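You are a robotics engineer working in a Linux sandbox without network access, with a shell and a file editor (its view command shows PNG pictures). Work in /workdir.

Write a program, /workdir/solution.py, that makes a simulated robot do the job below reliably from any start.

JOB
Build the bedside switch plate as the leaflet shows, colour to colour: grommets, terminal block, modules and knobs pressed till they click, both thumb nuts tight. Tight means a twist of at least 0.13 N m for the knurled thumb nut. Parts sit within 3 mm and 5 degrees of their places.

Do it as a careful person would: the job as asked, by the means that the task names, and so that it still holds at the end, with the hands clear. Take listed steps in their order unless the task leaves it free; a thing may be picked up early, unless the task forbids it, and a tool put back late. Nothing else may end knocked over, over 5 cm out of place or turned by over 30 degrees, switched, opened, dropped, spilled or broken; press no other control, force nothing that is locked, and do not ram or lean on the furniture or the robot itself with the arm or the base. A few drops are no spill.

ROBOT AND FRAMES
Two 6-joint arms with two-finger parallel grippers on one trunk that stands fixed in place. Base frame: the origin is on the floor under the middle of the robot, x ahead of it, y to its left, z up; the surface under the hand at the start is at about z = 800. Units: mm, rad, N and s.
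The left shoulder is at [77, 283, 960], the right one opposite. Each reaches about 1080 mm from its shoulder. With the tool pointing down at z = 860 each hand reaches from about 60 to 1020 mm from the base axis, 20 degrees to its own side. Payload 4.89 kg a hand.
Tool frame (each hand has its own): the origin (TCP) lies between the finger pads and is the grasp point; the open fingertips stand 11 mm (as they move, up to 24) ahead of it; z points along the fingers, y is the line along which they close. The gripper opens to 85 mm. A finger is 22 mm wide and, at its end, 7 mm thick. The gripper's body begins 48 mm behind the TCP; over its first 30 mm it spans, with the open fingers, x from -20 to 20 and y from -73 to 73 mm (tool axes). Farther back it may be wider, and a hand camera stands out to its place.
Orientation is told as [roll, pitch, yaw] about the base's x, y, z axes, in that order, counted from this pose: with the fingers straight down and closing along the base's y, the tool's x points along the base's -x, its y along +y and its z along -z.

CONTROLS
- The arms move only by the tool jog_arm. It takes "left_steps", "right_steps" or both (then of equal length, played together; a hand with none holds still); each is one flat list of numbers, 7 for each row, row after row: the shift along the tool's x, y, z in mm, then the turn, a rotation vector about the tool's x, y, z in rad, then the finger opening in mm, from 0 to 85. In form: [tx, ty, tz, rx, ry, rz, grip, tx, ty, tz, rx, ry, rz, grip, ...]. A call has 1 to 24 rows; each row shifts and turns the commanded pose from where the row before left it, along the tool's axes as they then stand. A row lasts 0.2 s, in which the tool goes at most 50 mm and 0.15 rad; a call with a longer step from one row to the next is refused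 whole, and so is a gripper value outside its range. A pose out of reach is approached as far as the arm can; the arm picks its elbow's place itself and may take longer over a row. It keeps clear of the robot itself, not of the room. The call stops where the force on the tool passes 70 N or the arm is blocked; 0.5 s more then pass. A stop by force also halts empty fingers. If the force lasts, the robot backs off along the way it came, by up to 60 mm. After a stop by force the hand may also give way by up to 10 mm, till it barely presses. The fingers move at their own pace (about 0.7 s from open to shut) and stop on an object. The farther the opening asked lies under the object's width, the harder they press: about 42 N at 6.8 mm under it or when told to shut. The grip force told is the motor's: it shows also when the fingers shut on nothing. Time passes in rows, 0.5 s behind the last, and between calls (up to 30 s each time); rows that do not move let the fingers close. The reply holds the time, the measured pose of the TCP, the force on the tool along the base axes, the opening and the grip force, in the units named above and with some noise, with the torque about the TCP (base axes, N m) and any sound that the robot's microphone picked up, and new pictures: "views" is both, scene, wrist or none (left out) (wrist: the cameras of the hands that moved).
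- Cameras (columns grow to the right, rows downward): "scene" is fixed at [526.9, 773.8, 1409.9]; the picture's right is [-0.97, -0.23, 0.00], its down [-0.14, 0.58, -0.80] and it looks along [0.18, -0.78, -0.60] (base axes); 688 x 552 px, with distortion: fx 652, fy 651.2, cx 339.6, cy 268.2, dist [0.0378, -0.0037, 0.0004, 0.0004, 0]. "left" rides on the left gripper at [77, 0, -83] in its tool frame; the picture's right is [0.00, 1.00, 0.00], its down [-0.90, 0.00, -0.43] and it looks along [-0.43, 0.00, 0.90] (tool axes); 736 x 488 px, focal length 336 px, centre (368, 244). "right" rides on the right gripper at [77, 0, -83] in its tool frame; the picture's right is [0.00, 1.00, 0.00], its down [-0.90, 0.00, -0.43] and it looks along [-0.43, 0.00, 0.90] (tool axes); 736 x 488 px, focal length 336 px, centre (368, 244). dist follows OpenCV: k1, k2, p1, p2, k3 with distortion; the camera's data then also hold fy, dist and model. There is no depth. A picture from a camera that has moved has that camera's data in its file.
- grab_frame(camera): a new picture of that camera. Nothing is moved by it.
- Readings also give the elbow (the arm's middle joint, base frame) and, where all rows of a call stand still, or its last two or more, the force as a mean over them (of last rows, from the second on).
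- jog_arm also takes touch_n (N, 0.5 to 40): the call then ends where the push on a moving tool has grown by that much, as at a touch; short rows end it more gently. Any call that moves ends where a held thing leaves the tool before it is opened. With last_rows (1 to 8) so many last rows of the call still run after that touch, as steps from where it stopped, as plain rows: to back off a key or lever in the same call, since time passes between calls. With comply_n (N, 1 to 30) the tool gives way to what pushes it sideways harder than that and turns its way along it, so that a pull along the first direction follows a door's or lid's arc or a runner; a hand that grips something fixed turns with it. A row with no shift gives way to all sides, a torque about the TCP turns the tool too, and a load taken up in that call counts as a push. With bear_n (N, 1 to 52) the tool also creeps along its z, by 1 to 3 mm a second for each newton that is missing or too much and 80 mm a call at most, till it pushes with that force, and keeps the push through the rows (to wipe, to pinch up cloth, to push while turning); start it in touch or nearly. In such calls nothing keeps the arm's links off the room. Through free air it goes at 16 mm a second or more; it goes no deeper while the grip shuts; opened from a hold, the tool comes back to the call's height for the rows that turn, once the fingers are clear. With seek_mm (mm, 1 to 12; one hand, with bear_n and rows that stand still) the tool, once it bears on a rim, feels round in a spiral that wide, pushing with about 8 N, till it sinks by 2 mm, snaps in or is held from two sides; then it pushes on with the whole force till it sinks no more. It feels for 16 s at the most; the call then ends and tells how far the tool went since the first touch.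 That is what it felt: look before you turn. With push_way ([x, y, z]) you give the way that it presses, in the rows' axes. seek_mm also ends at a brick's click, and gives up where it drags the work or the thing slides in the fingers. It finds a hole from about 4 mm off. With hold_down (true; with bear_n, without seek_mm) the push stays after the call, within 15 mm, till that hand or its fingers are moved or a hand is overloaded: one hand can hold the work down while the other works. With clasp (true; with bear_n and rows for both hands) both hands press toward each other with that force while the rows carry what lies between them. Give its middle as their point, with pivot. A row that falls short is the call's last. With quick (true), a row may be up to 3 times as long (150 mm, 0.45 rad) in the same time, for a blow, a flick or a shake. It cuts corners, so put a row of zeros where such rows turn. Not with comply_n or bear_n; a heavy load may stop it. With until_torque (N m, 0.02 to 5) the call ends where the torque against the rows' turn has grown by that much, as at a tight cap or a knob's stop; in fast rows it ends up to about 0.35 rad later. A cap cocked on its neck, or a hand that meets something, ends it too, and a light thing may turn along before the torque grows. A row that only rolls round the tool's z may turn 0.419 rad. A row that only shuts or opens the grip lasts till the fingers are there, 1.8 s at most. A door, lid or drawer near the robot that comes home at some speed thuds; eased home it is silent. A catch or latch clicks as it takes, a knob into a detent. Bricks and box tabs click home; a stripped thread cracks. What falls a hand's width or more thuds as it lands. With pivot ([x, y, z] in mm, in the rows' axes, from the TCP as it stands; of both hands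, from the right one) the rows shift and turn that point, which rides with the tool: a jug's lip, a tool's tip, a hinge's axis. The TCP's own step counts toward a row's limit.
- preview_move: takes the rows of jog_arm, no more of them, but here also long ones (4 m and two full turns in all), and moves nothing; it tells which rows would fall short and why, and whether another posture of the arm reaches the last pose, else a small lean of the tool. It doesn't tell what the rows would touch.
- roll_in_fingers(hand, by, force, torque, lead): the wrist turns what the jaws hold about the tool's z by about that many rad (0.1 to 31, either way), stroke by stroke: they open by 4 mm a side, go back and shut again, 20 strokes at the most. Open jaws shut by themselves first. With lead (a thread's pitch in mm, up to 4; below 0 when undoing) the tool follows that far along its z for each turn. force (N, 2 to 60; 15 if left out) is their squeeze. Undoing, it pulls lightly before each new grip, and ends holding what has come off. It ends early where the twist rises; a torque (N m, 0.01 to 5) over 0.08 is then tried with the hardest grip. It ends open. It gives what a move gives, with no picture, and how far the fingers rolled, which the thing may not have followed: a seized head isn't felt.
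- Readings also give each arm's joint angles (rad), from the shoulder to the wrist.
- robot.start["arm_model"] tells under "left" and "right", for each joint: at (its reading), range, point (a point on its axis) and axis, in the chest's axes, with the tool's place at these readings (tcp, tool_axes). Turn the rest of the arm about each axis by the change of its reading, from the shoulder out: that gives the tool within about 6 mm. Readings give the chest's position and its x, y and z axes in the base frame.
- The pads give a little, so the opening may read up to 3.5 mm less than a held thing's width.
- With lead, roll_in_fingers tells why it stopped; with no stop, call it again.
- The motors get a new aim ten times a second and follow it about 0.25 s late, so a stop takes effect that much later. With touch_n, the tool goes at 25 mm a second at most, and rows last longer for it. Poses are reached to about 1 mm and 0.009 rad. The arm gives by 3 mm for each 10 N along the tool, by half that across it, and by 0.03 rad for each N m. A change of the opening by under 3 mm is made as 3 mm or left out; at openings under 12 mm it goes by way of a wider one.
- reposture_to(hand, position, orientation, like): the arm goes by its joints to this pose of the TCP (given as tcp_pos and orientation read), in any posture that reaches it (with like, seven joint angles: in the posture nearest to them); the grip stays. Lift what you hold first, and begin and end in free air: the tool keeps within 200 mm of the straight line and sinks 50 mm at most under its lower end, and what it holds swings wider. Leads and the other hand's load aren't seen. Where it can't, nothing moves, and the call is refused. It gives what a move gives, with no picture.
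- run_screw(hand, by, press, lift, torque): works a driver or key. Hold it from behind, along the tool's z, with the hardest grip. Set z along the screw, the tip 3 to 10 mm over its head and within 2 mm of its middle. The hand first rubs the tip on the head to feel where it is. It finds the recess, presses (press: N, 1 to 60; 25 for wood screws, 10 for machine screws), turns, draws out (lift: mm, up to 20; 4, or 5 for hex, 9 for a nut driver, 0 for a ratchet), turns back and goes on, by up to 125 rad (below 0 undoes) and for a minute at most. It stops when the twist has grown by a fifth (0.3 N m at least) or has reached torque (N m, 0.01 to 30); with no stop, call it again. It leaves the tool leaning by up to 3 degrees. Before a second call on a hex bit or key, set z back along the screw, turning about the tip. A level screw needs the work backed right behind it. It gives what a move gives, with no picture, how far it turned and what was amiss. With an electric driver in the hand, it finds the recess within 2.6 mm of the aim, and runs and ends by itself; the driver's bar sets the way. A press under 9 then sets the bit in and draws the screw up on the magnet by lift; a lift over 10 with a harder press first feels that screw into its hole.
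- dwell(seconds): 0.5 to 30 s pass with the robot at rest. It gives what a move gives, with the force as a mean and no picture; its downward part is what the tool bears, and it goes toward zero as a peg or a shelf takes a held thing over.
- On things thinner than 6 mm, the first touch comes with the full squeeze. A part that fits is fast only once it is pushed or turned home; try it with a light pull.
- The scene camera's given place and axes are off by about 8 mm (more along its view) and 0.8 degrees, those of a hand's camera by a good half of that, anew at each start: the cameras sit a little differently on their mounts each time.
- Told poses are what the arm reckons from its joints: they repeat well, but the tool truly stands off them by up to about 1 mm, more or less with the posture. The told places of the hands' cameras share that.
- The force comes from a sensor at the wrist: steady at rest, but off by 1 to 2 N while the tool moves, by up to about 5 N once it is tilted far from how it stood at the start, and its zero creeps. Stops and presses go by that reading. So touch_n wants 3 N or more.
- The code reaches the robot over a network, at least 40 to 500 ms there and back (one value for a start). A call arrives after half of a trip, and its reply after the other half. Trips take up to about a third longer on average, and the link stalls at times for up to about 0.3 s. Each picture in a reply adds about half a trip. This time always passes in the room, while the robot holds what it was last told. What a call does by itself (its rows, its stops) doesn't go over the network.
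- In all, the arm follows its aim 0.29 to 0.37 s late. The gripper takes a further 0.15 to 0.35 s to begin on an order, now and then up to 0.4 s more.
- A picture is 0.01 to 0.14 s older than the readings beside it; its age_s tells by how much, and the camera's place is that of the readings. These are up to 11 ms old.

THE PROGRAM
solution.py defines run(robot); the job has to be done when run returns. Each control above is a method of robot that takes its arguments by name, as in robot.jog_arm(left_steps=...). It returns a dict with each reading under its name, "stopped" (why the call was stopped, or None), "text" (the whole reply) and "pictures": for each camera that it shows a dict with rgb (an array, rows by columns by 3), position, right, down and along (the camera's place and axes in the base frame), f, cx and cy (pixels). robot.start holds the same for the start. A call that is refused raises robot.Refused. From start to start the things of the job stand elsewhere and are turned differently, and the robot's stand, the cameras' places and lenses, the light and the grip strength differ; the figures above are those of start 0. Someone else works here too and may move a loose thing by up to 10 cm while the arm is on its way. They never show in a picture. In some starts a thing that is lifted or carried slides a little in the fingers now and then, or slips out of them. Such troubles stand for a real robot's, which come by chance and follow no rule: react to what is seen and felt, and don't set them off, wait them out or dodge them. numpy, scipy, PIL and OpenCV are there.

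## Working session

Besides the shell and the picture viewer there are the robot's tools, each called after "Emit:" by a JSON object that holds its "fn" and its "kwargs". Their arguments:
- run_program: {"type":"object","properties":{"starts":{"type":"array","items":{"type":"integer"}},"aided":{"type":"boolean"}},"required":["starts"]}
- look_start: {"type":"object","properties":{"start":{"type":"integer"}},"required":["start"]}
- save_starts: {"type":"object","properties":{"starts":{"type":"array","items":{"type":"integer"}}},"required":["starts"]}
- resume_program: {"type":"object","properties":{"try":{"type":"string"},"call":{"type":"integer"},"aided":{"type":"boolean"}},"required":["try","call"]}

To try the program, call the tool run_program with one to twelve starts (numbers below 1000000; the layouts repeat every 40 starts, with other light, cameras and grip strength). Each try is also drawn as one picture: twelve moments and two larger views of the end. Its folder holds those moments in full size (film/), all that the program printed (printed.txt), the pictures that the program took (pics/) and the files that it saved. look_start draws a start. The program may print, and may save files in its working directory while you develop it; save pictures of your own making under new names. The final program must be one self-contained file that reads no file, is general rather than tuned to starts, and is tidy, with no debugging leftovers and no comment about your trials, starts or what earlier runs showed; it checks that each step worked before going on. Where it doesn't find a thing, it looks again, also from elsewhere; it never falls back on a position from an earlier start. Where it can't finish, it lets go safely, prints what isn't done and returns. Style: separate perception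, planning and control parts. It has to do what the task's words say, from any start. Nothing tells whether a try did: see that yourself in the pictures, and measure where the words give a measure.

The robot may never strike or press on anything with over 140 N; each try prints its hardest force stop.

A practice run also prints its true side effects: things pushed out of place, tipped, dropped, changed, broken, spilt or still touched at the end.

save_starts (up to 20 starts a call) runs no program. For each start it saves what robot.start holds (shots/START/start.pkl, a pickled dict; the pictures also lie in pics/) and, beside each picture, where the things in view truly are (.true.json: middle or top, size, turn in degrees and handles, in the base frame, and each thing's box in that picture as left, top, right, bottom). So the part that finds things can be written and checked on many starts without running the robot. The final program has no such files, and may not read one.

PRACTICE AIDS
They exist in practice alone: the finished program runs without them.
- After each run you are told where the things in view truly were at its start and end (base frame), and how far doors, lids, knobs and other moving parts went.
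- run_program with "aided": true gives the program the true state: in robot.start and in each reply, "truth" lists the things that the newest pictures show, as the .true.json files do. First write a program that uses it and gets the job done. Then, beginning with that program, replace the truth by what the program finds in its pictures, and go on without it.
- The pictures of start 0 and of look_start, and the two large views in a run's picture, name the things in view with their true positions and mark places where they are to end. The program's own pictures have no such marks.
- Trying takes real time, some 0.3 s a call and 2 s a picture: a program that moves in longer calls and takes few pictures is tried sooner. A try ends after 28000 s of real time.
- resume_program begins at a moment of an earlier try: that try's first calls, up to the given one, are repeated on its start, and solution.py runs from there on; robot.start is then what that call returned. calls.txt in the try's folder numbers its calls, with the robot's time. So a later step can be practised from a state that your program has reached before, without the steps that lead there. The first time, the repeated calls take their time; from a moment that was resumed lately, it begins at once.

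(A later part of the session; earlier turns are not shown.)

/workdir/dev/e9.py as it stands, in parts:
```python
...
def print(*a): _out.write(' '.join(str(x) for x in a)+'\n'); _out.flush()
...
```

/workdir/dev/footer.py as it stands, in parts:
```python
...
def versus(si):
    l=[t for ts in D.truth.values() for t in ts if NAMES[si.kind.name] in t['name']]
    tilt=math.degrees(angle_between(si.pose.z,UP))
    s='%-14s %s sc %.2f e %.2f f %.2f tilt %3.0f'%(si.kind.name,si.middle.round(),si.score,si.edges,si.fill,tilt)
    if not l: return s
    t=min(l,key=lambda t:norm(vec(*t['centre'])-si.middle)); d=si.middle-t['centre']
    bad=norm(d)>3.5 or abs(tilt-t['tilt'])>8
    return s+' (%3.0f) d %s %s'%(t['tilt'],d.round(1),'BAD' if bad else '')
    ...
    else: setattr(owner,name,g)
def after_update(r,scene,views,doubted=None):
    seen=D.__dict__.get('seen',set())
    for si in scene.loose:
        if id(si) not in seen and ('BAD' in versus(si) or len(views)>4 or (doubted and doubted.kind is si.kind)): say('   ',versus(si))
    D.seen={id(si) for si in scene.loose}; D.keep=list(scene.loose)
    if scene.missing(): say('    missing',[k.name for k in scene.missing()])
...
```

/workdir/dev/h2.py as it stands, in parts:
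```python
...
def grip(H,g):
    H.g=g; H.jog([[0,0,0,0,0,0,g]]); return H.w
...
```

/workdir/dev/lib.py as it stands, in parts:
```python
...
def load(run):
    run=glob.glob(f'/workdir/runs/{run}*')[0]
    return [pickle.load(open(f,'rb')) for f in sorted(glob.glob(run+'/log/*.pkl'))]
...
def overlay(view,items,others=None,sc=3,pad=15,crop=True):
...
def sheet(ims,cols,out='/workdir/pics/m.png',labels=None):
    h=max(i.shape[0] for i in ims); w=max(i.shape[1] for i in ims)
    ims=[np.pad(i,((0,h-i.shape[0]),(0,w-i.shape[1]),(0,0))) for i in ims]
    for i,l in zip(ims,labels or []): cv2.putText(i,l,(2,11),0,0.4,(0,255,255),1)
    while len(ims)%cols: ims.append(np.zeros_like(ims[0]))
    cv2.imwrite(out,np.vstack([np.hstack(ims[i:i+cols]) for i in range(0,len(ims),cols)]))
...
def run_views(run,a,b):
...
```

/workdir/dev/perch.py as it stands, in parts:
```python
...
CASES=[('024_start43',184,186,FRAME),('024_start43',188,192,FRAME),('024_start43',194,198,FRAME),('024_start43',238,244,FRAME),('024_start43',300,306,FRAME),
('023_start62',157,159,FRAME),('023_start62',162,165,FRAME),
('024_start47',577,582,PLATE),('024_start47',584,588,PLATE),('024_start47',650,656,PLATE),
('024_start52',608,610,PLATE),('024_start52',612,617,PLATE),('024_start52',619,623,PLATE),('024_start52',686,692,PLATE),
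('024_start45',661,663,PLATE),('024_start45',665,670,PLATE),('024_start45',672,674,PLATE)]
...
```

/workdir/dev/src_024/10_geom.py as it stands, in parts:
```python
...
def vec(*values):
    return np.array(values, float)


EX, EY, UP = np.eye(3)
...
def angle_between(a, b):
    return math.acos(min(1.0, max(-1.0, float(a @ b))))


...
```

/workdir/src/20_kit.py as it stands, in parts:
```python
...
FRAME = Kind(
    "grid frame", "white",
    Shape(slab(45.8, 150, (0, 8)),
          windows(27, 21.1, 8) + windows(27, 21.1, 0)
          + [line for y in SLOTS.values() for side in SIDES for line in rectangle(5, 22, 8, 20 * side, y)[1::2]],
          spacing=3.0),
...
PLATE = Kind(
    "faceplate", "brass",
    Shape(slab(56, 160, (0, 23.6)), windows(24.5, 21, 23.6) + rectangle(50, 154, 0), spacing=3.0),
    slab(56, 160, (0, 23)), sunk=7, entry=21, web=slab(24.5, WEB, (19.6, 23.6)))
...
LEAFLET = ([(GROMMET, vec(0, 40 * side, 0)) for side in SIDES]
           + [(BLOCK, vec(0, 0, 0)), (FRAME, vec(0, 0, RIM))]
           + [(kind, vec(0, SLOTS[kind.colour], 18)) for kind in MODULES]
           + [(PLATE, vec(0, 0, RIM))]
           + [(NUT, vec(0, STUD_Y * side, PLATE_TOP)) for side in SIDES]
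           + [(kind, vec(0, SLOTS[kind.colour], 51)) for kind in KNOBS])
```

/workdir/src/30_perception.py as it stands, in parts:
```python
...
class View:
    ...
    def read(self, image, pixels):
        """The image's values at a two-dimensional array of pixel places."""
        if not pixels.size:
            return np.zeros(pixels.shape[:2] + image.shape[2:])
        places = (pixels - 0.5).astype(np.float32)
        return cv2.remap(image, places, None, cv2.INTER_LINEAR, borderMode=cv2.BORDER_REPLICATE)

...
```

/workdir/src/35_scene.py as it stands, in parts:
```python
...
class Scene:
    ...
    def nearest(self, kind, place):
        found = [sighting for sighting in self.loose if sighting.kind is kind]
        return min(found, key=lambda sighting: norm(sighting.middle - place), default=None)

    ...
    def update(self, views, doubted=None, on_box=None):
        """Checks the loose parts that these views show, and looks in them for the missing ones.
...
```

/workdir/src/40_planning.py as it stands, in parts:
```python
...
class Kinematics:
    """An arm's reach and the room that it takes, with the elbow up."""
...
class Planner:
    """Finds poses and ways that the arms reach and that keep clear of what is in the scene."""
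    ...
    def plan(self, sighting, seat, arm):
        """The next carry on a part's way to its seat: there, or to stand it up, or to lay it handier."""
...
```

Emit:
{"fn": "run_program", "kwargs": {"starts": [42,43,62,45,47,52], "aided": true}}

```text
start 42: the program ran to its end; ended at 224 s after 83 calls; force stops 0; side effects: none; picture: runs/028_start42/film.png
truly, at the start (base frame, mm): grey grid frame middle [680.0, 265.0, 816.0], turned -90.0 degrees; brass faceplate middle [775.0, 265.0, 824.0], turned -90.0 degrees; rubber cable grommet middle [610.0, 195.0, 820.0], turned -90.0 degrees; rubber cable grommet middle [610.0, 245.0, 820.0], turned -90.0 degrees; earth terminal block middle [628.0, 307.0, 819.0], turned -113.0 degrees; rocker switch module middle [702.0, -330.0, 820.0], turned -101.0 degrees; red dimmer module middle [837.0, -91.0, 824.0], turned 178.0 degrees; blue dimmer module middle [584.0, -85.0, 824.0], turned 140.0 degrees; charger module middle [732.0, -114.0, 824.0], turned -13.0 degrees; knurled thumb nut middle [794.0, -302.0, 819.0], turned 150.0 degrees; red dimmer knob middle [678.0, -228.0, 820.0], turned -84.0 degrees; knurled thumb nut middle [594.0, -298.0, 819.0], turned -59.0 degrees; blue dimmer knob middle [637.0, -173.0, 820.0], turned 29.0 degrees; mounted steel back box middle [700.0, 40.0, 851.0], turned -90.0 degrees; switch kit board middle [710.0, 40.0, 810.0], turned -90.0 degrees; drill driver chuck middle [787.0, 460.0, 1007.0], turned to -0.0 degrees (shut 0.0, open 360.0)
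truly, at the end (base frame, mm): grey grid frame middle [675.0, 173.0, 843.0], turned -109.0 degrees; brass faceplate middle [775.0, 265.0, 824.0], turned -90.0 degrees; rubber cable grommet middle [610.0, 195.0, 820.0], turned -90.0 degrees; rubber cable grommet middle [610.0, 245.0, 820.0], turned -90.0 degrees; earth terminal block middle [628.0, 307.0, 819.0], turned -113.0 degrees; rocker switch module middle [702.0, -330.0, 820.0], turned -101.0 degrees; red dimmer module middle [837.0, -91.0, 824.0], turned 178.0 degrees; blue dimmer module middle [584.0, -85.0, 824.0], turned 140.0 degrees; charger module middle [732.0, -114.0, 824.0], turned -13.0 degrees; knurled thumb nut middle [794.0, -302.0, 819.0], turned 150.0 degrees; knurled thumb nut middle [594.0, -298.0, 819.0], turned -59.0 degrees; blue dimmer knob middle [637.0, -173.0, 820.0], turned 29.0 degrees; mounted steel back box middle [700.0, 40.0, 851.0], turned -90.0 degrees; switch kit board middle [710.0, 40.0, 810.0], turned -90.0 degrees; bedside switch plate leaflet middle [977.0, 58.0, 933.0], turned -93.0 degrees; drill driver chuck middle [787.0, 460.0, 1007.0], turned to -0.0 degrees (shut 0.0, open 360.0)
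truly, parts that move: drill driver chuck turns from 0 (shut) to 360 (open) degrees: -0 at the start, -0 to -0 on the way, -0 at the end; glue gun switch turns from -8 (shut) to 8 (open) degrees: -8 at the start, -8 to -8 on the way, -8 at the end; drill driver direction switch slides from 0 (shut) to 8 (open) mm: 0 at the start, 0 to 0 on the way, 0 at the end; drill driver trigger slides from 0 (shut) to 8 (open) mm: -0 at the start, -0 to -0 on the way, -0 at the end; drill driver battery release button slides from 0 (shut) to 4 (open) mm: -0 at the start, -0 to -0 on the way, -0 at the end; arbor press ram slides from 0 (shut) to 40 (open) mm: -0 at the start, -0 to -0 on the way, -0 at the end; fluted dowel slides from 0 (shut) to 25 (open) mm: 0 at the start, 0 to 0 on the way, 0 at the end; laser level switch turns from -8 (shut) to 8 (open) degrees: -8 at the start, -8 to -8 on the way, -8 at the end
, line 1664, in searches
    yield scene.update(views, on_box=kind if scene.over_box(clue, 40) else None)
          ~~~~~~~~~~~~^^^^^^^^^^^^^^^^^^^^^^^^^^^^^^^^^^^^^^^^^^^^^^^^^^^^^^^^^^
  File "solution.py", line 2038, in g
    if after: after(r,*a,**k)
              ~~~~~^^^^^^^^^^
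  File "solution.py", line 2061, in <lambda>
    traced(Scene,'update',lambda r,*a,**k:(after_update(r,*a,**k),snapshot(r,D.job)),enter=False); traced(Planner,'plan',enter=False)
                                           ~~~~~~~~~~~~^^^^^^^^^^
TypeError: after_update() got an unexpected keyword argument 'on_box'

t 222 calls 84 0:injected

start 43: the program ran to its end; ended at 199 s after 83 calls; force stops 0; side effects: none; picture: runs/028_start43/film.png
truly, at the start (base frame, mm): grey grid frame middle [730.0, 215.0, 816.0], turned -90.0 degrees; brass faceplate middle [828.0, 240.0, 824.0], turned 92.0 degrees; rubber cable grommet middle [656.0, 197.0, 820.0], turned -103.0 degrees; rubber cable grommet middle [668.0, 80.0, 820.0], turned -29.0 degrees; earth terminal block middle [660.0, 255.0, 819.0], turned -90.0 degrees; rocker switch module middle [872.0, -266.0, 824.0], turned -80.0 degrees; red dimmer module middle [849.0, 57.0, 824.0], turned -118.0 degrees; blue dimmer module middle [832.0, -320.0, 824.0], turned -100.0 degrees; charger module middle [852.0, -171.0, 824.0], turned 57.0 degrees; knurled thumb nut middle [754.0, -260.0, 819.0], turned 83.0 degrees; red dimmer knob middle [680.0, -235.0, 820.0], turned -110.0 degrees; knurled thumb nut middle [647.0, -312.0, 819.0], turned -107.0 degrees; blue dimmer knob middle [585.0, -245.0, 808.0], turned -23.0 degrees; drill driver chuck middle [837.0, 410.0, 1007.0], turned to -0.0 degrees (shut 0.0, open 360.0); mounted steel back box middle [750.0, -10.0, 851.0], turned -90.0 degrees; switch kit board middle [760.0, -10.0, 810.0], turned -90.0 degrees
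truly, at the end (base frame, mm): grey grid frame middle [752.0, 76.0, 859.0], turned -78.0 degrees; brass faceplate middle [828.0, 240.0, 824.0], turned 92.0 degrees; rubber cable grommet middle [656.0, 197.0, 820.0], turned -103.0 degrees; rubber cable grommet middle [668.0, 80.0, 820.0], turned -29.0 degrees; earth terminal block middle [660.0, 255.0, 819.0], turned -90.0 degrees; rocker switch module middle [872.0, -266.0, 824.0], turned -80.0 degrees; red dimmer module middle [849.0, 57.0, 824.0], turned -118.0 degrees; blue dimmer module middle [832.0, -320.0, 824.0], turned -100.0 degrees; charger module middle [852.0, -171.0, 824.0], turned 57.0 degrees; knurled thumb nut middle [754.0, -260.0, 819.0], turned 83.0 degrees; red dimmer knob middle [680.0, -235.0, 820.0], turned -110.0 degrees; knurled thumb nut middle [647.0, -312.0, 819.0], turned -107.0 degrees; blue dimmer knob middle [585.0, -245.0, 808.0], turned -23.0 degrees; mounted steel back box middle [750.0, -10.0, 851.0], turned -90.0 degrees; switch kit board middle [760.0, -10.0, 810.0], turned -90.0 degrees; bedside switch plate leaflet middle [1029.0, 1.0, 933.0], turned -86.0 degrees
truly, parts that move: drill driver chuck turns from 0 (shut) to 360 (open) degrees: -0 at the start, -0 to -0 on the way, -0 at the end; drill driver trigger slides from 0 (shut) to 8 (open) mm: -0 at the start, -0 to -0 on the way, -0 at the end; glue gun switch turns from -8 (shut) to 8 (open) degrees: -8 at the start, -8 to -8 on the way, -8 at the end; drill driver direction switch slides from 0 (shut) to 8 (open) mm: 0 at the start, 0 to 0 on the way, 0 at the end; drill driver battery release button slides from 0 (shut) to 4 (open) mm: -0 at the start, -0 to -0 on the way, -0 at the end; arbor press ram slides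 from 0 (shut) to 40 (open) mm: -0 at the start, -0 to -0 on the way, -0 at the end; fluted dowel slides from 0 (shut) to 25 (open) mm: 0 at the start, 0 to 0 on the way, 0 at the end; laser level switch turns from -8 (shut) to 8 (open) degrees: -8 at the start, -8 to -8 on the way, -8 at the end
, line 1664, in searches
    yield scene.update(views, on_box=kind if scene.over_box(clue, 40) else None)
          ~~~~~~~~~~~~^^^^^^^^^^^^^^^^^^^^^^^^^^^^^^^^^^^^^^^^^^^^^^^^^^^^^^^^^^
  File "solution.py", line 2038, in g
    if after: after(r,*a,**k)
              ~~~~~^^^^^^^^^^
  File "solution.py", line 2061, in <lambda>
    traced(Scene,'update',lambda r,*a,**k:(after_update(r,*a,**k),snapshot(r,D.job)),enter=False); traced(Planner,'plan',enter=False)
                                           ~~~~~~~~~~~~^^^^^^^^^^
TypeError: after_update() got an unexpected keyword argument 'on_box'

t 199 calls 84 0:injected

start 62: the program ran to its end; ended at 217 s after 85 calls; force stops 0; side effects: none; picture: runs/028_start62/film.png
truly, at the start (base frame, mm): grey grid frame middle [830.0, 265.0, 816.0], turned -90.0 degrees; brass faceplate middle [925.0, 265.0, 824.0], turned -90.0 degrees; rubber cable grommet middle [760.0, 195.0, 820.0], turned -90.0 degrees; rubber cable grommet middle [758.0, 145.0, 820.0], turned 25.0 degrees; earth terminal block middle [761.0, 277.0, 819.0], turned -148.0 degrees; rocker switch module middle [766.0, -71.0, 824.0], turned 166.0 degrees; red dimmer module middle [864.0, -122.0, 824.0], turned -148.0 degrees; blue dimmer module middle [963.0, -186.0, 824.0], turned 151.0 degrees; charger module middle [971.0, 85.0, 824.0], turned -170.0 degrees; knurled thumb nut middle [760.0, -125.0, 819.0], turned -90.0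 degrees; red dimmer knob middle [810.0, -289.0, 820.0], turned -94.0 degrees; knurled thumb nut middle [762.0, -203.0, 819.0], turned 32.0 degrees; blue dimmer knob middle [689.0, -267.0, 808.0], turned 175.0 degrees
truly, at the end (base frame, mm): grey grid frame middle [852.0, 149.0, 849.0], turned -93.0 degrees; brass faceplate middle [925.0, 265.0, 824.0], turned -90.0 degrees; rubber cable grommet middle [760.0, 195.0, 820.0], turned -90.0 degrees; rubber cable grommet middle [758.0, 145.0, 820.0], turned 25.0 degrees; earth terminal block middle [761.0, 277.0, 819.0], turned -148.0 degrees; rocker switch module middle [766.0, -71.0, 824.0], turned 166.0 degrees; red dimmer module middle [864.0, -122.0, 824.0], turned -148.0 degrees; blue dimmer module middle [963.0, -186.0, 824.0], turned 151.0 degrees; charger module middle [971.0, 85.0, 824.0], turned -170.0 degrees; knurled thumb nut middle [760.0, -125.0, 819.0], turned -90.0 degrees; red dimmer knob middle [810.0, -289.0, 820.0], turned -94.0 degrees; knurled thumb nut middle [762.0, -203.0, 819.0], turned 32.0 degrees; blue dimmer knob middle [689.0, -267.0, 808.0], turned 175.0 degrees; mounted steel back box middle [850.0, 40.0, 851.0], turned -90.0 degrees; switch kit board middle [860.0, 40.0, 810.0], turned -90.0 degrees; bedside switch plate leaflet middle [1122.0, 34.0, 933.0], turned -91.0 degrees
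truly, parts that move: drill driver chuck turns from 0 (shut) to 360 (open) degrees: -0 at the start, -0 to -0 on the way, -0 at the end; drill driver battery release button slides from 0 (shut) to 4 (open) mm: -0 at the start, -0 to -0 on the way, -0 at the end; arbor press ram slides from 0 (shut) to 40 (open) mm: -0 at the start, -0 to -0 on the way, -0 at the end; fluted dowel slides from 0 (shut) to 25 (open) mm: 0 at the start, 0 to 0 on the way, 0 at the end; glue gun switch turns from -8 (shut) to 8 (open) degrees: -8 at the start, -8 to -8 on the way, -8 at the end; glue gun trigger slides from 0 (shut) to 12 (open) mm: -0 at the start, -0 to -0 on the way, -0 at the end
, line 1664, in searches
    yield scene.update(views, on_box=kind if scene.over_box(clue, 40) else None)
          ~~~~~~~~~~~~^^^^^^^^^^^^^^^^^^^^^^^^^^^^^^^^^^^^^^^^^^^^^^^^^^^^^^^^^^
  File "solution.py", line 2038, in g
    if after: after(r,*a,**k)
              ~~~~~^^^^^^^^^^
  File "solution.py", line 2061, in <lambda>
    traced(Scene,'update',lambda r,*a,**k:(after_update(r,*a,**k),snapshot(r,D.job)),enter=False); traced(Planner,'plan',enter=False)
                                           ~~~~~~~~~~~~^^^^^^^^^^
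TypeError: after_update() got an unexpected keyword argument 'on_box'

t 216 calls 86 0:injected

start 45: the program ran to its end; ended at 190 s after 82 calls; force stops 0; side effects: none; picture: runs/028_start45/film.png
truly, at the start (base frame, mm): grey grid frame middle [730.0, 215.0, 816.0], turned -90.0 degrees; brass faceplate middle [823.0, 197.0, 824.0], turned 67.0 degrees; rubber cable grommet middle [666.0, -38.0, 820.0], turned 164.0 degrees; rubber cable grommet middle [655.0, 143.0, 820.0], turned 97.0 degrees; earth terminal block middle [660.0, 255.0, 819.0], turned -90.0 degrees; rocker switch module middle [813.0, -382.0, 819.0], turned -103.0 degrees; red dimmer module middle [851.0, -7.0, 824.0], turned 76.0 degrees; blue dimmer module middle [877.0, -223.0, 824.0], turned -158.0 degrees; charger module middle [871.0, -72.0, 824.0], turned -138.0 degrees; knurled thumb nut middle [807.0, -307.0, 819.0], turned -15.0 degrees; red dimmer knob middle [588.0, -289.0, 808.0], turned -133.0 degrees; knurled thumb nut middle [713.0, -304.0, 819.0], turned -125.0 degrees; blue dimmer knob middle [706.0, -356.0, 820.0], turned 36.0 degrees; drill driver chuck middle [837.0, 410.0, 1007.0], turned to -0.0 degrees (shut 0.0, open 360.0); drill driver trigger middle [932.0, 410.0, 959.0], slid to -0.0 (shut 0.0, open 8.0); mounted steel back box middle [750.0, -10.0, 851.0], turned -90.0 degrees
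truly, at the end (base frame, mm): grey grid frame middle [741.0, 102.0, 848.0], turned -91.0 degrees; brass faceplate middle [823.0, 197.0, 824.0], turned 67.0 degrees; rubber cable grommet middle [666.0, -38.0, 820.0], turned 164.0 degrees; rubber cable grommet middle [655.0, 143.0, 820.0], turned 97.0 degrees; earth terminal block middle [660.0, 255.0, 819.0], turned -90.0 degrees; rocker switch module middle [813.0, -382.0, 819.0], turned -103.0 degrees; red dimmer module middle [851.0, -7.0, 824.0], turned 76.0 degrees; blue dimmer module middle [877.0, -223.0, 824.0], turned -158.0 degrees; charger module middle [871.0, -72.0, 824.0], turned -138.0 degrees; knurled thumb nut middle [807.0, -307.0, 819.0], turned -15.0 degrees; red dimmer knob middle [588.0, -289.0, 808.0], turned -133.0 degrees; knurled thumb nut middle [713.0, -304.0, 819.0], turned -125.0 degrees; blue dimmer knob middle [706.0, -356.0, 820.0], turned 36.0 degrees; mounted steel back box middle [750.0, -10.0, 851.0], turned -90.0 degrees; switch kit board middle [760.0, -10.0, 810.0], turned -90.0 degrees; bedside switch plate leaflet middle [1041.0, -18.0, 933.0], turned -90.0 degrees
truly, parts that move: drill driver chuck turns from 0 (shut) to 360 (open) degrees: -0 at the start, -0 to -0 on the way, -0 at the end; drill driver trigger slides from 0 (shut) to 8 (open) mm: -0 at the start, -0 to -0 on the way, -0 at the end; glue gun switch turns from -8 (shut) to 8 (open) degrees: -8 at the start, -8 to -8 on the way, -8 at the end; drill driver direction switch slides from 0 (shut) to 8 (open) mm: 0 at the start, 0 to 0 on the way, 0 at the end; drill driver battery release button slides from 0 (shut) to 4 (open) mm: -0 at the start, -0 to -0 on the way, -0 at the end; arbor press ram slides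 from 0 (shut) to 40 (open) mm: -0 at the start, -0 to -0 on the way, -0 at the end; fluted dowel slides from 0 (shut) to 25 (open) mm: 0 at the start, 0 to 0 on the way, 0 at the end
, line 1664, in searches
    yield scene.update(views, on_box=kind if scene.over_box(clue, 40) else None)
          ~~~~~~~~~~~~^^^^^^^^^^^^^^^^^^^^^^^^^^^^^^^^^^^^^^^^^^^^^^^^^^^^^^^^^^
  File "solution.py", line 2038, in g
    if after: after(r,*a,**k)
              ~~~~~^^^^^^^^^^
  File "solution.py", line 2061, in <lambda>
    traced(Scene,'update',lambda r,*a,**k:(after_update(r,*a,**k),snapshot(r,D.job)),enter=False); traced(Planner,'plan',enter=False)
                                           ~~~~~~~~~~~~^^^^^^^^^^
TypeError: after_update() got an unexpected keyword argument 'on_box'

t 190 calls 83 0:injected

start 47: the program ran to its end; ended at 197 s after 85 calls; force stops 0; side effects: none; picture: runs/028_start47/film.png
truly, at the start (base frame, mm): grey grid frame middle [787.0, 186.0, 816.0], turned 99.0 degrees; brass faceplate middle [875.0, 215.0, 824.0], turned -90.0 degrees; rubber cable grommet middle [723.0, -77.0, 820.0], turned 95.0 degrees; rubber cable grommet middle [701.0, 135.0, 820.0], turned 177.0 degrees; earth terminal block middle [710.0, 255.0, 819.0], turned -90.0 degrees; rocker switch module middle [824.0, -367.0, 824.0], turned -164.0 degrees; red dimmer module middle [922.0, -147.0, 824.0], turned 42.0 degrees; blue dimmer module middle [936.0, -281.0, 824.0], turned 157.0 degrees; charger module middle [901.0, -9.0, 824.0], turned 94.0 degrees; knurled thumb nut middle [903.0, -230.0, 819.0], turned 93.0 degrees; red dimmer knob middle [718.0, -339.0, 820.0], turned 21.0 degrees; knurled thumb nut middle [745.0, -217.0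, 819.0], turned 154.0 degrees; blue dimmer knob middle [671.0, -203.0, 820.0], turned -30.0 degrees; drill driver chuck middle [887.0, 410.0, 1007.0], turned to -0.0 degrees (shut 0.0, open 360.0); glue gun switch middle [800.0, -620.0, 949.0], turned to -8.0 degrees (shut -8.0, open 8.0); arbor press ram middle [1025.0, -330.0, 990.0], slid to -0.0 (shut 0.0, open 40.0)
truly, at the end (base frame, mm): grey grid frame middle [795.0, 53.0, 862.0], turned -147.0 degrees; brass faceplate middle [875.0, 215.0, 824.0], turned -90.0 degrees; rubber cable grommet middle [723.0, -77.0, 820.0], turned 95.0 degrees; rubber cable grommet middle [701.0, 135.0, 820.0], turned 177.0 degrees; earth terminal block middle [710.0, 255.0, 819.0], turned -90.0 degrees; rocker switch module middle [824.0, -367.0, 824.0], turned -164.0 degrees; red dimmer module middle [922.0, -147.0, 824.0], turned 42.0 degrees; blue dimmer module middle [936.0, -281.0, 824.0], turned 157.0 degrees; charger module middle [901.0, -9.0, 824.0], turned 94.0 degrees; knurled thumb nut middle [903.0, -230.0, 819.0], turned 93.0 degrees; red dimmer knob middle [718.0, -339.0, 820.0], turned 21.0 degrees; knurled thumb nut middle [745.0, -217.0, 819.0], turned 154.0 degrees; blue dimmer knob middle [671.0, -203.0, 820.0], turned -30.0 degrees; mounted steel back box middle [800.0, -10.0, 851.0], turned -90.0 degrees; switch kit board middle [810.0, -10.0, 810.0], turned -90.0 degrees; bedside switch plate leaflet middle [1092.0, -8.0, 933.0], turned -90.0 degrees
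truly, parts that move: drill driver chuck turns from 0 (shut) to 360 (open) degrees: -0 at the start, -0 to -0 on the way, -0 at the end; glue gun switch turns from -8 (shut) to 8 (open) degrees: -8 at the start, -8 to -8 on the way, -8 at the end; arbor press ram slides from 0 (shut) to 40 (open) mm: -0 at the start, -0 to -0 on the way, -0 at the end; drill driver trigger slides from 0 (shut) to 8 (open) mm: -0 at the start, -0 to -0 on the way, -0 at the end; drill driver direction switch slides from 0 (shut) to 8 (open) mm: 0 at the start, 0 to 0 on the way, 0 at the end; fluted dowel slides from 0 (shut) to 25 (open) mm: 0 at the start, 0 to 0 on the way, 0 at the end; glue gun trigger slides from 0 (shut) to 12 (open) mm: -0 at the start, -0 to -0 on the way, -0 at the end; drill driver battery release button slides from 0 (shut) to 4 (open) mm: -0 at the start, -0 to -0 on the way, -0 at the end
, line 1664, in searches
    yield scene.update(views, on_box=kind if scene.over_box(clue, 40) else None)
          ~~~~~~~~~~~~^^^^^^^^^^^^^^^^^^^^^^^^^^^^^^^^^^^^^^^^^^^^^^^^^^^^^^^^^^
  File "solution.py", line 2038, in g
    if after: after(r,*a,**k)
              ~~~~~^^^^^^^^^^
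  File "solution.py", line 2061, in <lambda>
    traced(Scene,'update',lambda r,*a,**k:(after_update(r,*a,**k),snapshot(r,D.job)),enter=False); traced(Planner,'plan',enter=False)
                                           ~~~~~~~~~~~~^^^^^^^^^^
TypeError: after_update() got an unexpected keyword argument 'on_box'

t 197 calls 86 0:injected

start 52: the program ran to its end; ended at 225 s after 93 calls; force stops 0; side effects: none; picture: runs/028_start52/film.png
truly, at the start (base frame, mm): grey grid frame middle [780.0, 315.0, 816.0], turned -90.0 degrees; brass faceplate middle [875.0, 315.0, 824.0], turned -90.0 degrees; rubber cable grommet middle [714.0, 178.0, 820.0], turned 129.0 degrees; rubber cable grommet middle [702.0, 81.0, 820.0], turned 178.0 degrees; earth terminal block middle [710.0, 355.0, 819.0], turned -90.0 degrees; rocker switch module middle [880.0, -263.0, 824.0], turned -9.0 degrees; red dimmer module middle [899.0, 37.0, 824.0], turned 15.0 degrees; blue dimmer module middle [831.0, -158.0, 824.0], turned 32.0 degrees; charger module middle [829.0, -67.0, 824.0], turned -109.0 degrees; knurled thumb nut middle [748.0, -72.0, 819.0], turned 119.0 degrees; red dimmer knob middle [656.0, -184.0, 808.0], turned -67.0 degrees; knurled thumb nut middle [688.0, -230.0, 819.0], turned 44.0 degrees; blue dimmer knob middle [714.0, -139.0, 820.0], turned 68.0 degrees; drill driver chuck middle [887.0, 510.0, 1007.0], turned to -0.0 degrees (shut 0.0, open 360.0); mounted steel back box middle [800.0, 90.0, 851.0], turned -90.0 degrees; drill driver trigger middle [982.0, 510.0, 959.0], slid to -0.0 (shut 0.0, open 8.0)
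truly, at the end (base frame, mm): grey grid frame middle [798.0, 111.0, 862.0], turned -91.0 degrees; brass faceplate middle [875.0, 315.0, 824.0], turned -90.0 degrees; rubber cable grommet middle [714.0, 178.0, 820.0], turned 129.0 degrees; rubber cable grommet middle [702.0, 81.0, 820.0], turned 178.0 degrees; earth terminal block middle [710.0, 355.0, 819.0], turned -90.0 degrees; rocker switch module middle [880.0, -263.0, 824.0], turned -9.0 degrees; red dimmer module middle [899.0, 37.0, 824.0], turned 15.0 degrees; blue dimmer module middle [831.0, -158.0, 824.0], turned 32.0 degrees; charger module middle [829.0, -67.0, 824.0], turned -109.0 degrees; knurled thumb nut middle [748.0, -72.0, 819.0], turned 119.0 degrees; red dimmer knob middle [656.0, -184.0, 808.0], turned -67.0 degrees; knurled thumb nut middle [688.0, -230.0, 819.0], turned 44.0 degrees; blue dimmer knob middle [714.0, -139.0, 820.0], turned 68.0 degrees; mounted steel back box middle [800.0, 90.0, 851.0], turned -90.0 degrees; switch kit board middle [810.0, 90.0, 810.0], turned -90.0 degrees; bedside switch plate leaflet middle [1080.0, 82.0, 933.0], turned -91.0 degrees
truly, parts that move: drill driver chuck turns from 0 (shut) to 360 (open) degrees: -0 at the start, -0 to -0 on the way, -0 at the end; drill driver trigger slides from 0 (shut) to 8 (open) mm: -0 at the start, -0 to -0 on the way, -0 at the end; drill driver battery release button slides from 0 (shut) to 4 (open) mm: -0 at the start, -0 to -0 on the way, -0 at the end; arbor press ram slides from 0 (shut) to 40 (open) mm: -0 at the start, -0 to -0 on the way, -0 at the end; fluted dowel slides from 0 (shut) to 25 (open) mm: 0 at the start, 0 to 0 on the way, 0 at the end; glue gun trigger slides from 0 (shut) to 12 (open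) mm: -0 at the start, -0 to -0 on the way, -0 at the end
, line 1664, in searches
    yield scene.update(views, on_box=kind if scene.over_box(clue, 40) else None)
          ~~~~~~~~~~~~^^^^^^^^^^^^^^^^^^^^^^^^^^^^^^^^^^^^^^^^^^^^^^^^^^^^^^^^^^
  File "solution.py", line 2038, in g
    if after: after(r,*a,**k)
              ~~~~~^^^^^^^^^^
  File "solution.py", line 2061, in <lambda>
    traced(Scene,'update',lambda r,*a,**k:(after_update(r,*a,**k),snapshot(r,D.job)),enter=False); traced(Planner,'plan',enter=False)
                                           ~~~~~~~~~~~~^^^^^^^^^^
TypeError: after_update() got an unexpected keyword argument 'on_box'

t 225 calls 94 0:injected
```

```bash
cd /workdir; sed -i 's/def after_update(r,scene,views,doubted=None):/def after_update(r,scene,views,doubted=None,on_box=None):/' dev/footer.py
python3 - <<'EOF'
s=open('/workdir/dev/perch.py').read()
a=s.index('CASES='); b=s.index('ims=[]')
s=s[:a]+'''CASES=[('024_start43',188,192,FRAME),('023_start62',157,159,FRAME),('024_start47',577,582,PLATE),('024_start52',608,610,PLATE),('024_start52',612,617,PLATE),
('024_start45',665,670,PLATE),('024_start45',672,674,PLATE)]+[('028_start%d'%s,n-6,n-1,FRAME) for s,n in ((42,84),(43,84),(62,86),(45,83),(47,86),(52,94))]
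st=pickle.load(open('/workdir/shots/0/start.pkl','rb'))
K={h:Kinematics(st['arm_model'][h],vec(*st['chest position'])) for h in ('left','right')}
ims=[];labs=[]
sel=[int(a) for a in sys.argv[1:]] or range(len(CASES))
for i in sel:
    run,a,b,kind=CASES[i]
    sc,V=run_views(run,a,b)
    k=[k for k,_ in LEAFLET].index(kind); seat=LEAFLET[k][1]
    if run<'028': sc.fitted=LEAFLET[:k]
    sc.loose=[s for s in sc.loose if s.kind is not kind]
    T=[t for v in V for t in v.truth or [] if 'tilt' in t]
    t0=time.time(); sc.update(V,on_box=kind); s=sc.nearest(kind,sc.box.p)
    print(i,run,a,len(V),'%.1fs'%(time.time()-t0),versus(s,T) if s else None,end=' ',flush=True)
    if s:
        t0=time.time(); c=Planner(sc,K).plan(s,seat,'left')
        print('| plan %.1fs'%(time.time()-t0),c and (c.arm,c.final,round(math.degrees(angle_between((s.pose@c.grip).z,-UP))),c.width,c.opening,c.grip.p.round(1)))
        ims.append(overlay(V[0],[(kind.shape,s.pose)],sc=300)); labs.append('%d'%i)
    else: print()
if ims: sheet(ims,5,labels=labs)
'''
open('/workdir/dev/perch.py','w').write(s)
EOF
export OMP_NUM_THREADS=1; python3 dev/perch.py
```

```text
0 024_start43 188 3 16.8s grid frame     sc 1.05 e 0.70 f 0.81 tilt  38 ( 37) d [ 1.4 -1.1  2.1]  | plan 1.1s ('right', True, 54, np.float64(46.0), np.float64(62.0), array([ 0. , 21.4, 24.3]))
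1 023_start62 157 2 13.1s grid frame     sc 1.31 e 0.82 f 0.81 tilt   0 (  0) d [0.7 0.6 0.9]  | plan 0.2s ('left', True, 0, np.float64(46.0), np.float64(62.0), array([ 0. , 28. , 21.7]))
2 024_start47 577 3 10.4s faceplate      sc 1.13 e 0.71 f 0.85 tilt  50 ( 50) d [ 0.2 -2.4 -0.1]  | plan 7.7s None
3 024_start52 608 2 6.9s faceplate      sc 1.12 e 0.71 f 0.84 tilt  48 ( 48) d [-0.1  0.3  0.4]  | plan 7.1s None
4 024_start52 612 3 9.9s faceplate      sc 0.78 e 0.42 f 0.80 tilt 133 ( 48) d [ 1.  -2.6 -0.8] BAD | plan 7.0s None
5 024_start45 665 3 10.2s faceplate      sc 1.16 e 0.79 f 0.79 tilt  19 ( 20) d [-0.4 -0.1  0.1]  | plan 0.1s ('left', True, 20, np.float64(56.0), np.float64(72.0), array([ 0. , -0.2, 26.7]))
6 024_start45 672 2 5.7s faceplate      sc 1.12 e 0.89 f 0.83 tilt  53 ( 20) d [-46.  -36.9 -22.7] BAD | plan 0.2s ('left', True, 52, np.float64(56.0), np.float64(72.0), array([ 0. , 29.7, 27.1]))
7 028_start42 78 3 16.1s grid frame     sc 1.02 e 0.75 f 0.69 tilt 159 ( 21) d [-0.6 -0.8  0.3] BAD | plan 1.0s None
8 028_start43 78 3 20.6s grid frame     sc 1.17 e 0.77 f 0.81 tilt  27 ( 26) d [ 1.4 -0.8  1.8]  | plan 1.3s ('left', True, 38, np.float64(46.0), np.float64(62.0), array([ 0. , 31.9, 23.3]))
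9 028_start62 80 3 17.1s grid frame     sc 1.19 e 0.78 f 0.78 tilt  26 ( 26) d [0.9 0.1 0. ]  | plan 1.3s ('left', True, 8, np.float64(46.0), np.float64(53.0), array([ 0. , 46.1, 23.9]))
10 028_start45 77 3 21.9s grid frame     sc 1.21 e 0.80 f 0.78 tilt  25 ( 25) d [-0.2 -0.3  0.2]  | plan 0.1s ('left', True, 23, np.float64(46.0), np.float64(62.0), array([ 0. , -1.8, 22.1]))
11 028_start47 80 3 21.0s grid frame     sc 1.25 e 0.77 f 0.77 tilt   0 (  0) d [-0.4 -0.1 -0.3]  | plan 0.1s ('left', True, 8, np.float64(46.0), np.float64(62.0), array([ 0. ,  3.5, 22.9]))
12 028_start52 88 3 18.1s grid frame     sc 1.17 e 0.75 f 0.84 tilt   0 (  0) d [-0.7  0.1  0.1]  | plan 0.2s ('left', True, 0, np.float64(46.0), np.float64(62.0), array([ 0. ,  0. , 24.7]))
```

View /workdir/pics/m.png

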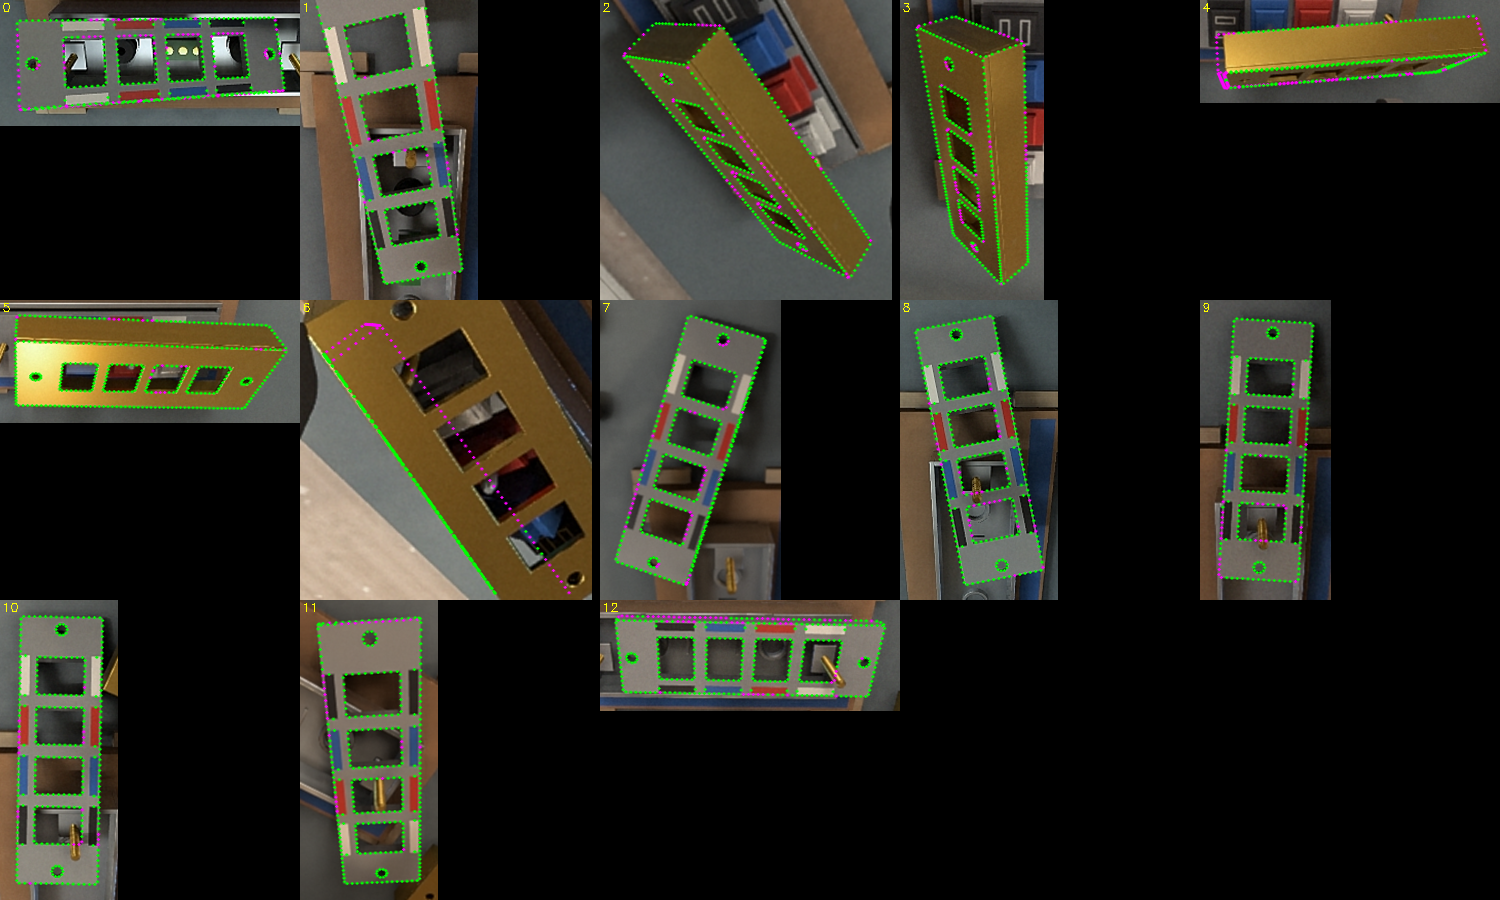

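```bash
cd /workdir; ls; ls dev; wc -l src/*.py; cat dev/build.sh; cat dev/hook.py | head -5
```

```text
cases
dev
out.txt
pics
runs
shots
solution.py
src
start0
tab.py
tab.txt
tab2.py
ba.py
base.py
bench.py
bench.sh
build.sh
cal005.pkl
cases.py
dims.py
e1.py
e2.py
e3.py
e4.py
e5.py
e6.py
e7.py
e8.py
e9.py
ed.py
footer.py
frameonly.py
grips.py
h.py
h2.py
hand.py
hook.py
inject.py
ins.py
insstat.py
kin.py
layouts.py
ld.py
lib.py
log.py
mk.sh
mont.py
old
ortho.py
out.sh
perch.py
pic.py
s016.pkl
seated.py
seats.py
show.sh
src_020
src_024
t1.py
t10.py
t11.py
t12.py
t13.py
t14.py
t15.py
t2.py
t20.py
t23.py
t24.py
t3.py
t4.py
t5.py
t6.py
t7.py
t8.py
t9.py
tr.py
why.py
  206 src/10_geom.py
  164 src/20_kit.py
  215 src/30_perception.py
  393 src/35_scene.py
  441 src/40_planning.py
  121 src/50_control.py
  428 src/60_job.py
 1968 total
cd /workdir; if [ "$1" = clean ]; then cat src/*.py > solution.py; else cat src/*.py dev/footer.py > solution.py; fi; python3 -c "import solution" && wc -l solution.py
P_FINAL,P_STAGE,DROPS=1,0,3
# fault injection: lets the held part fall at a random moment of a carry
import random as _rnd
_R=_rnd.Random(int(abs(robot.start['pictures']['left']['rgb'][::50,::50].astype(int).sum())))
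class _I: left=None; count={}
```

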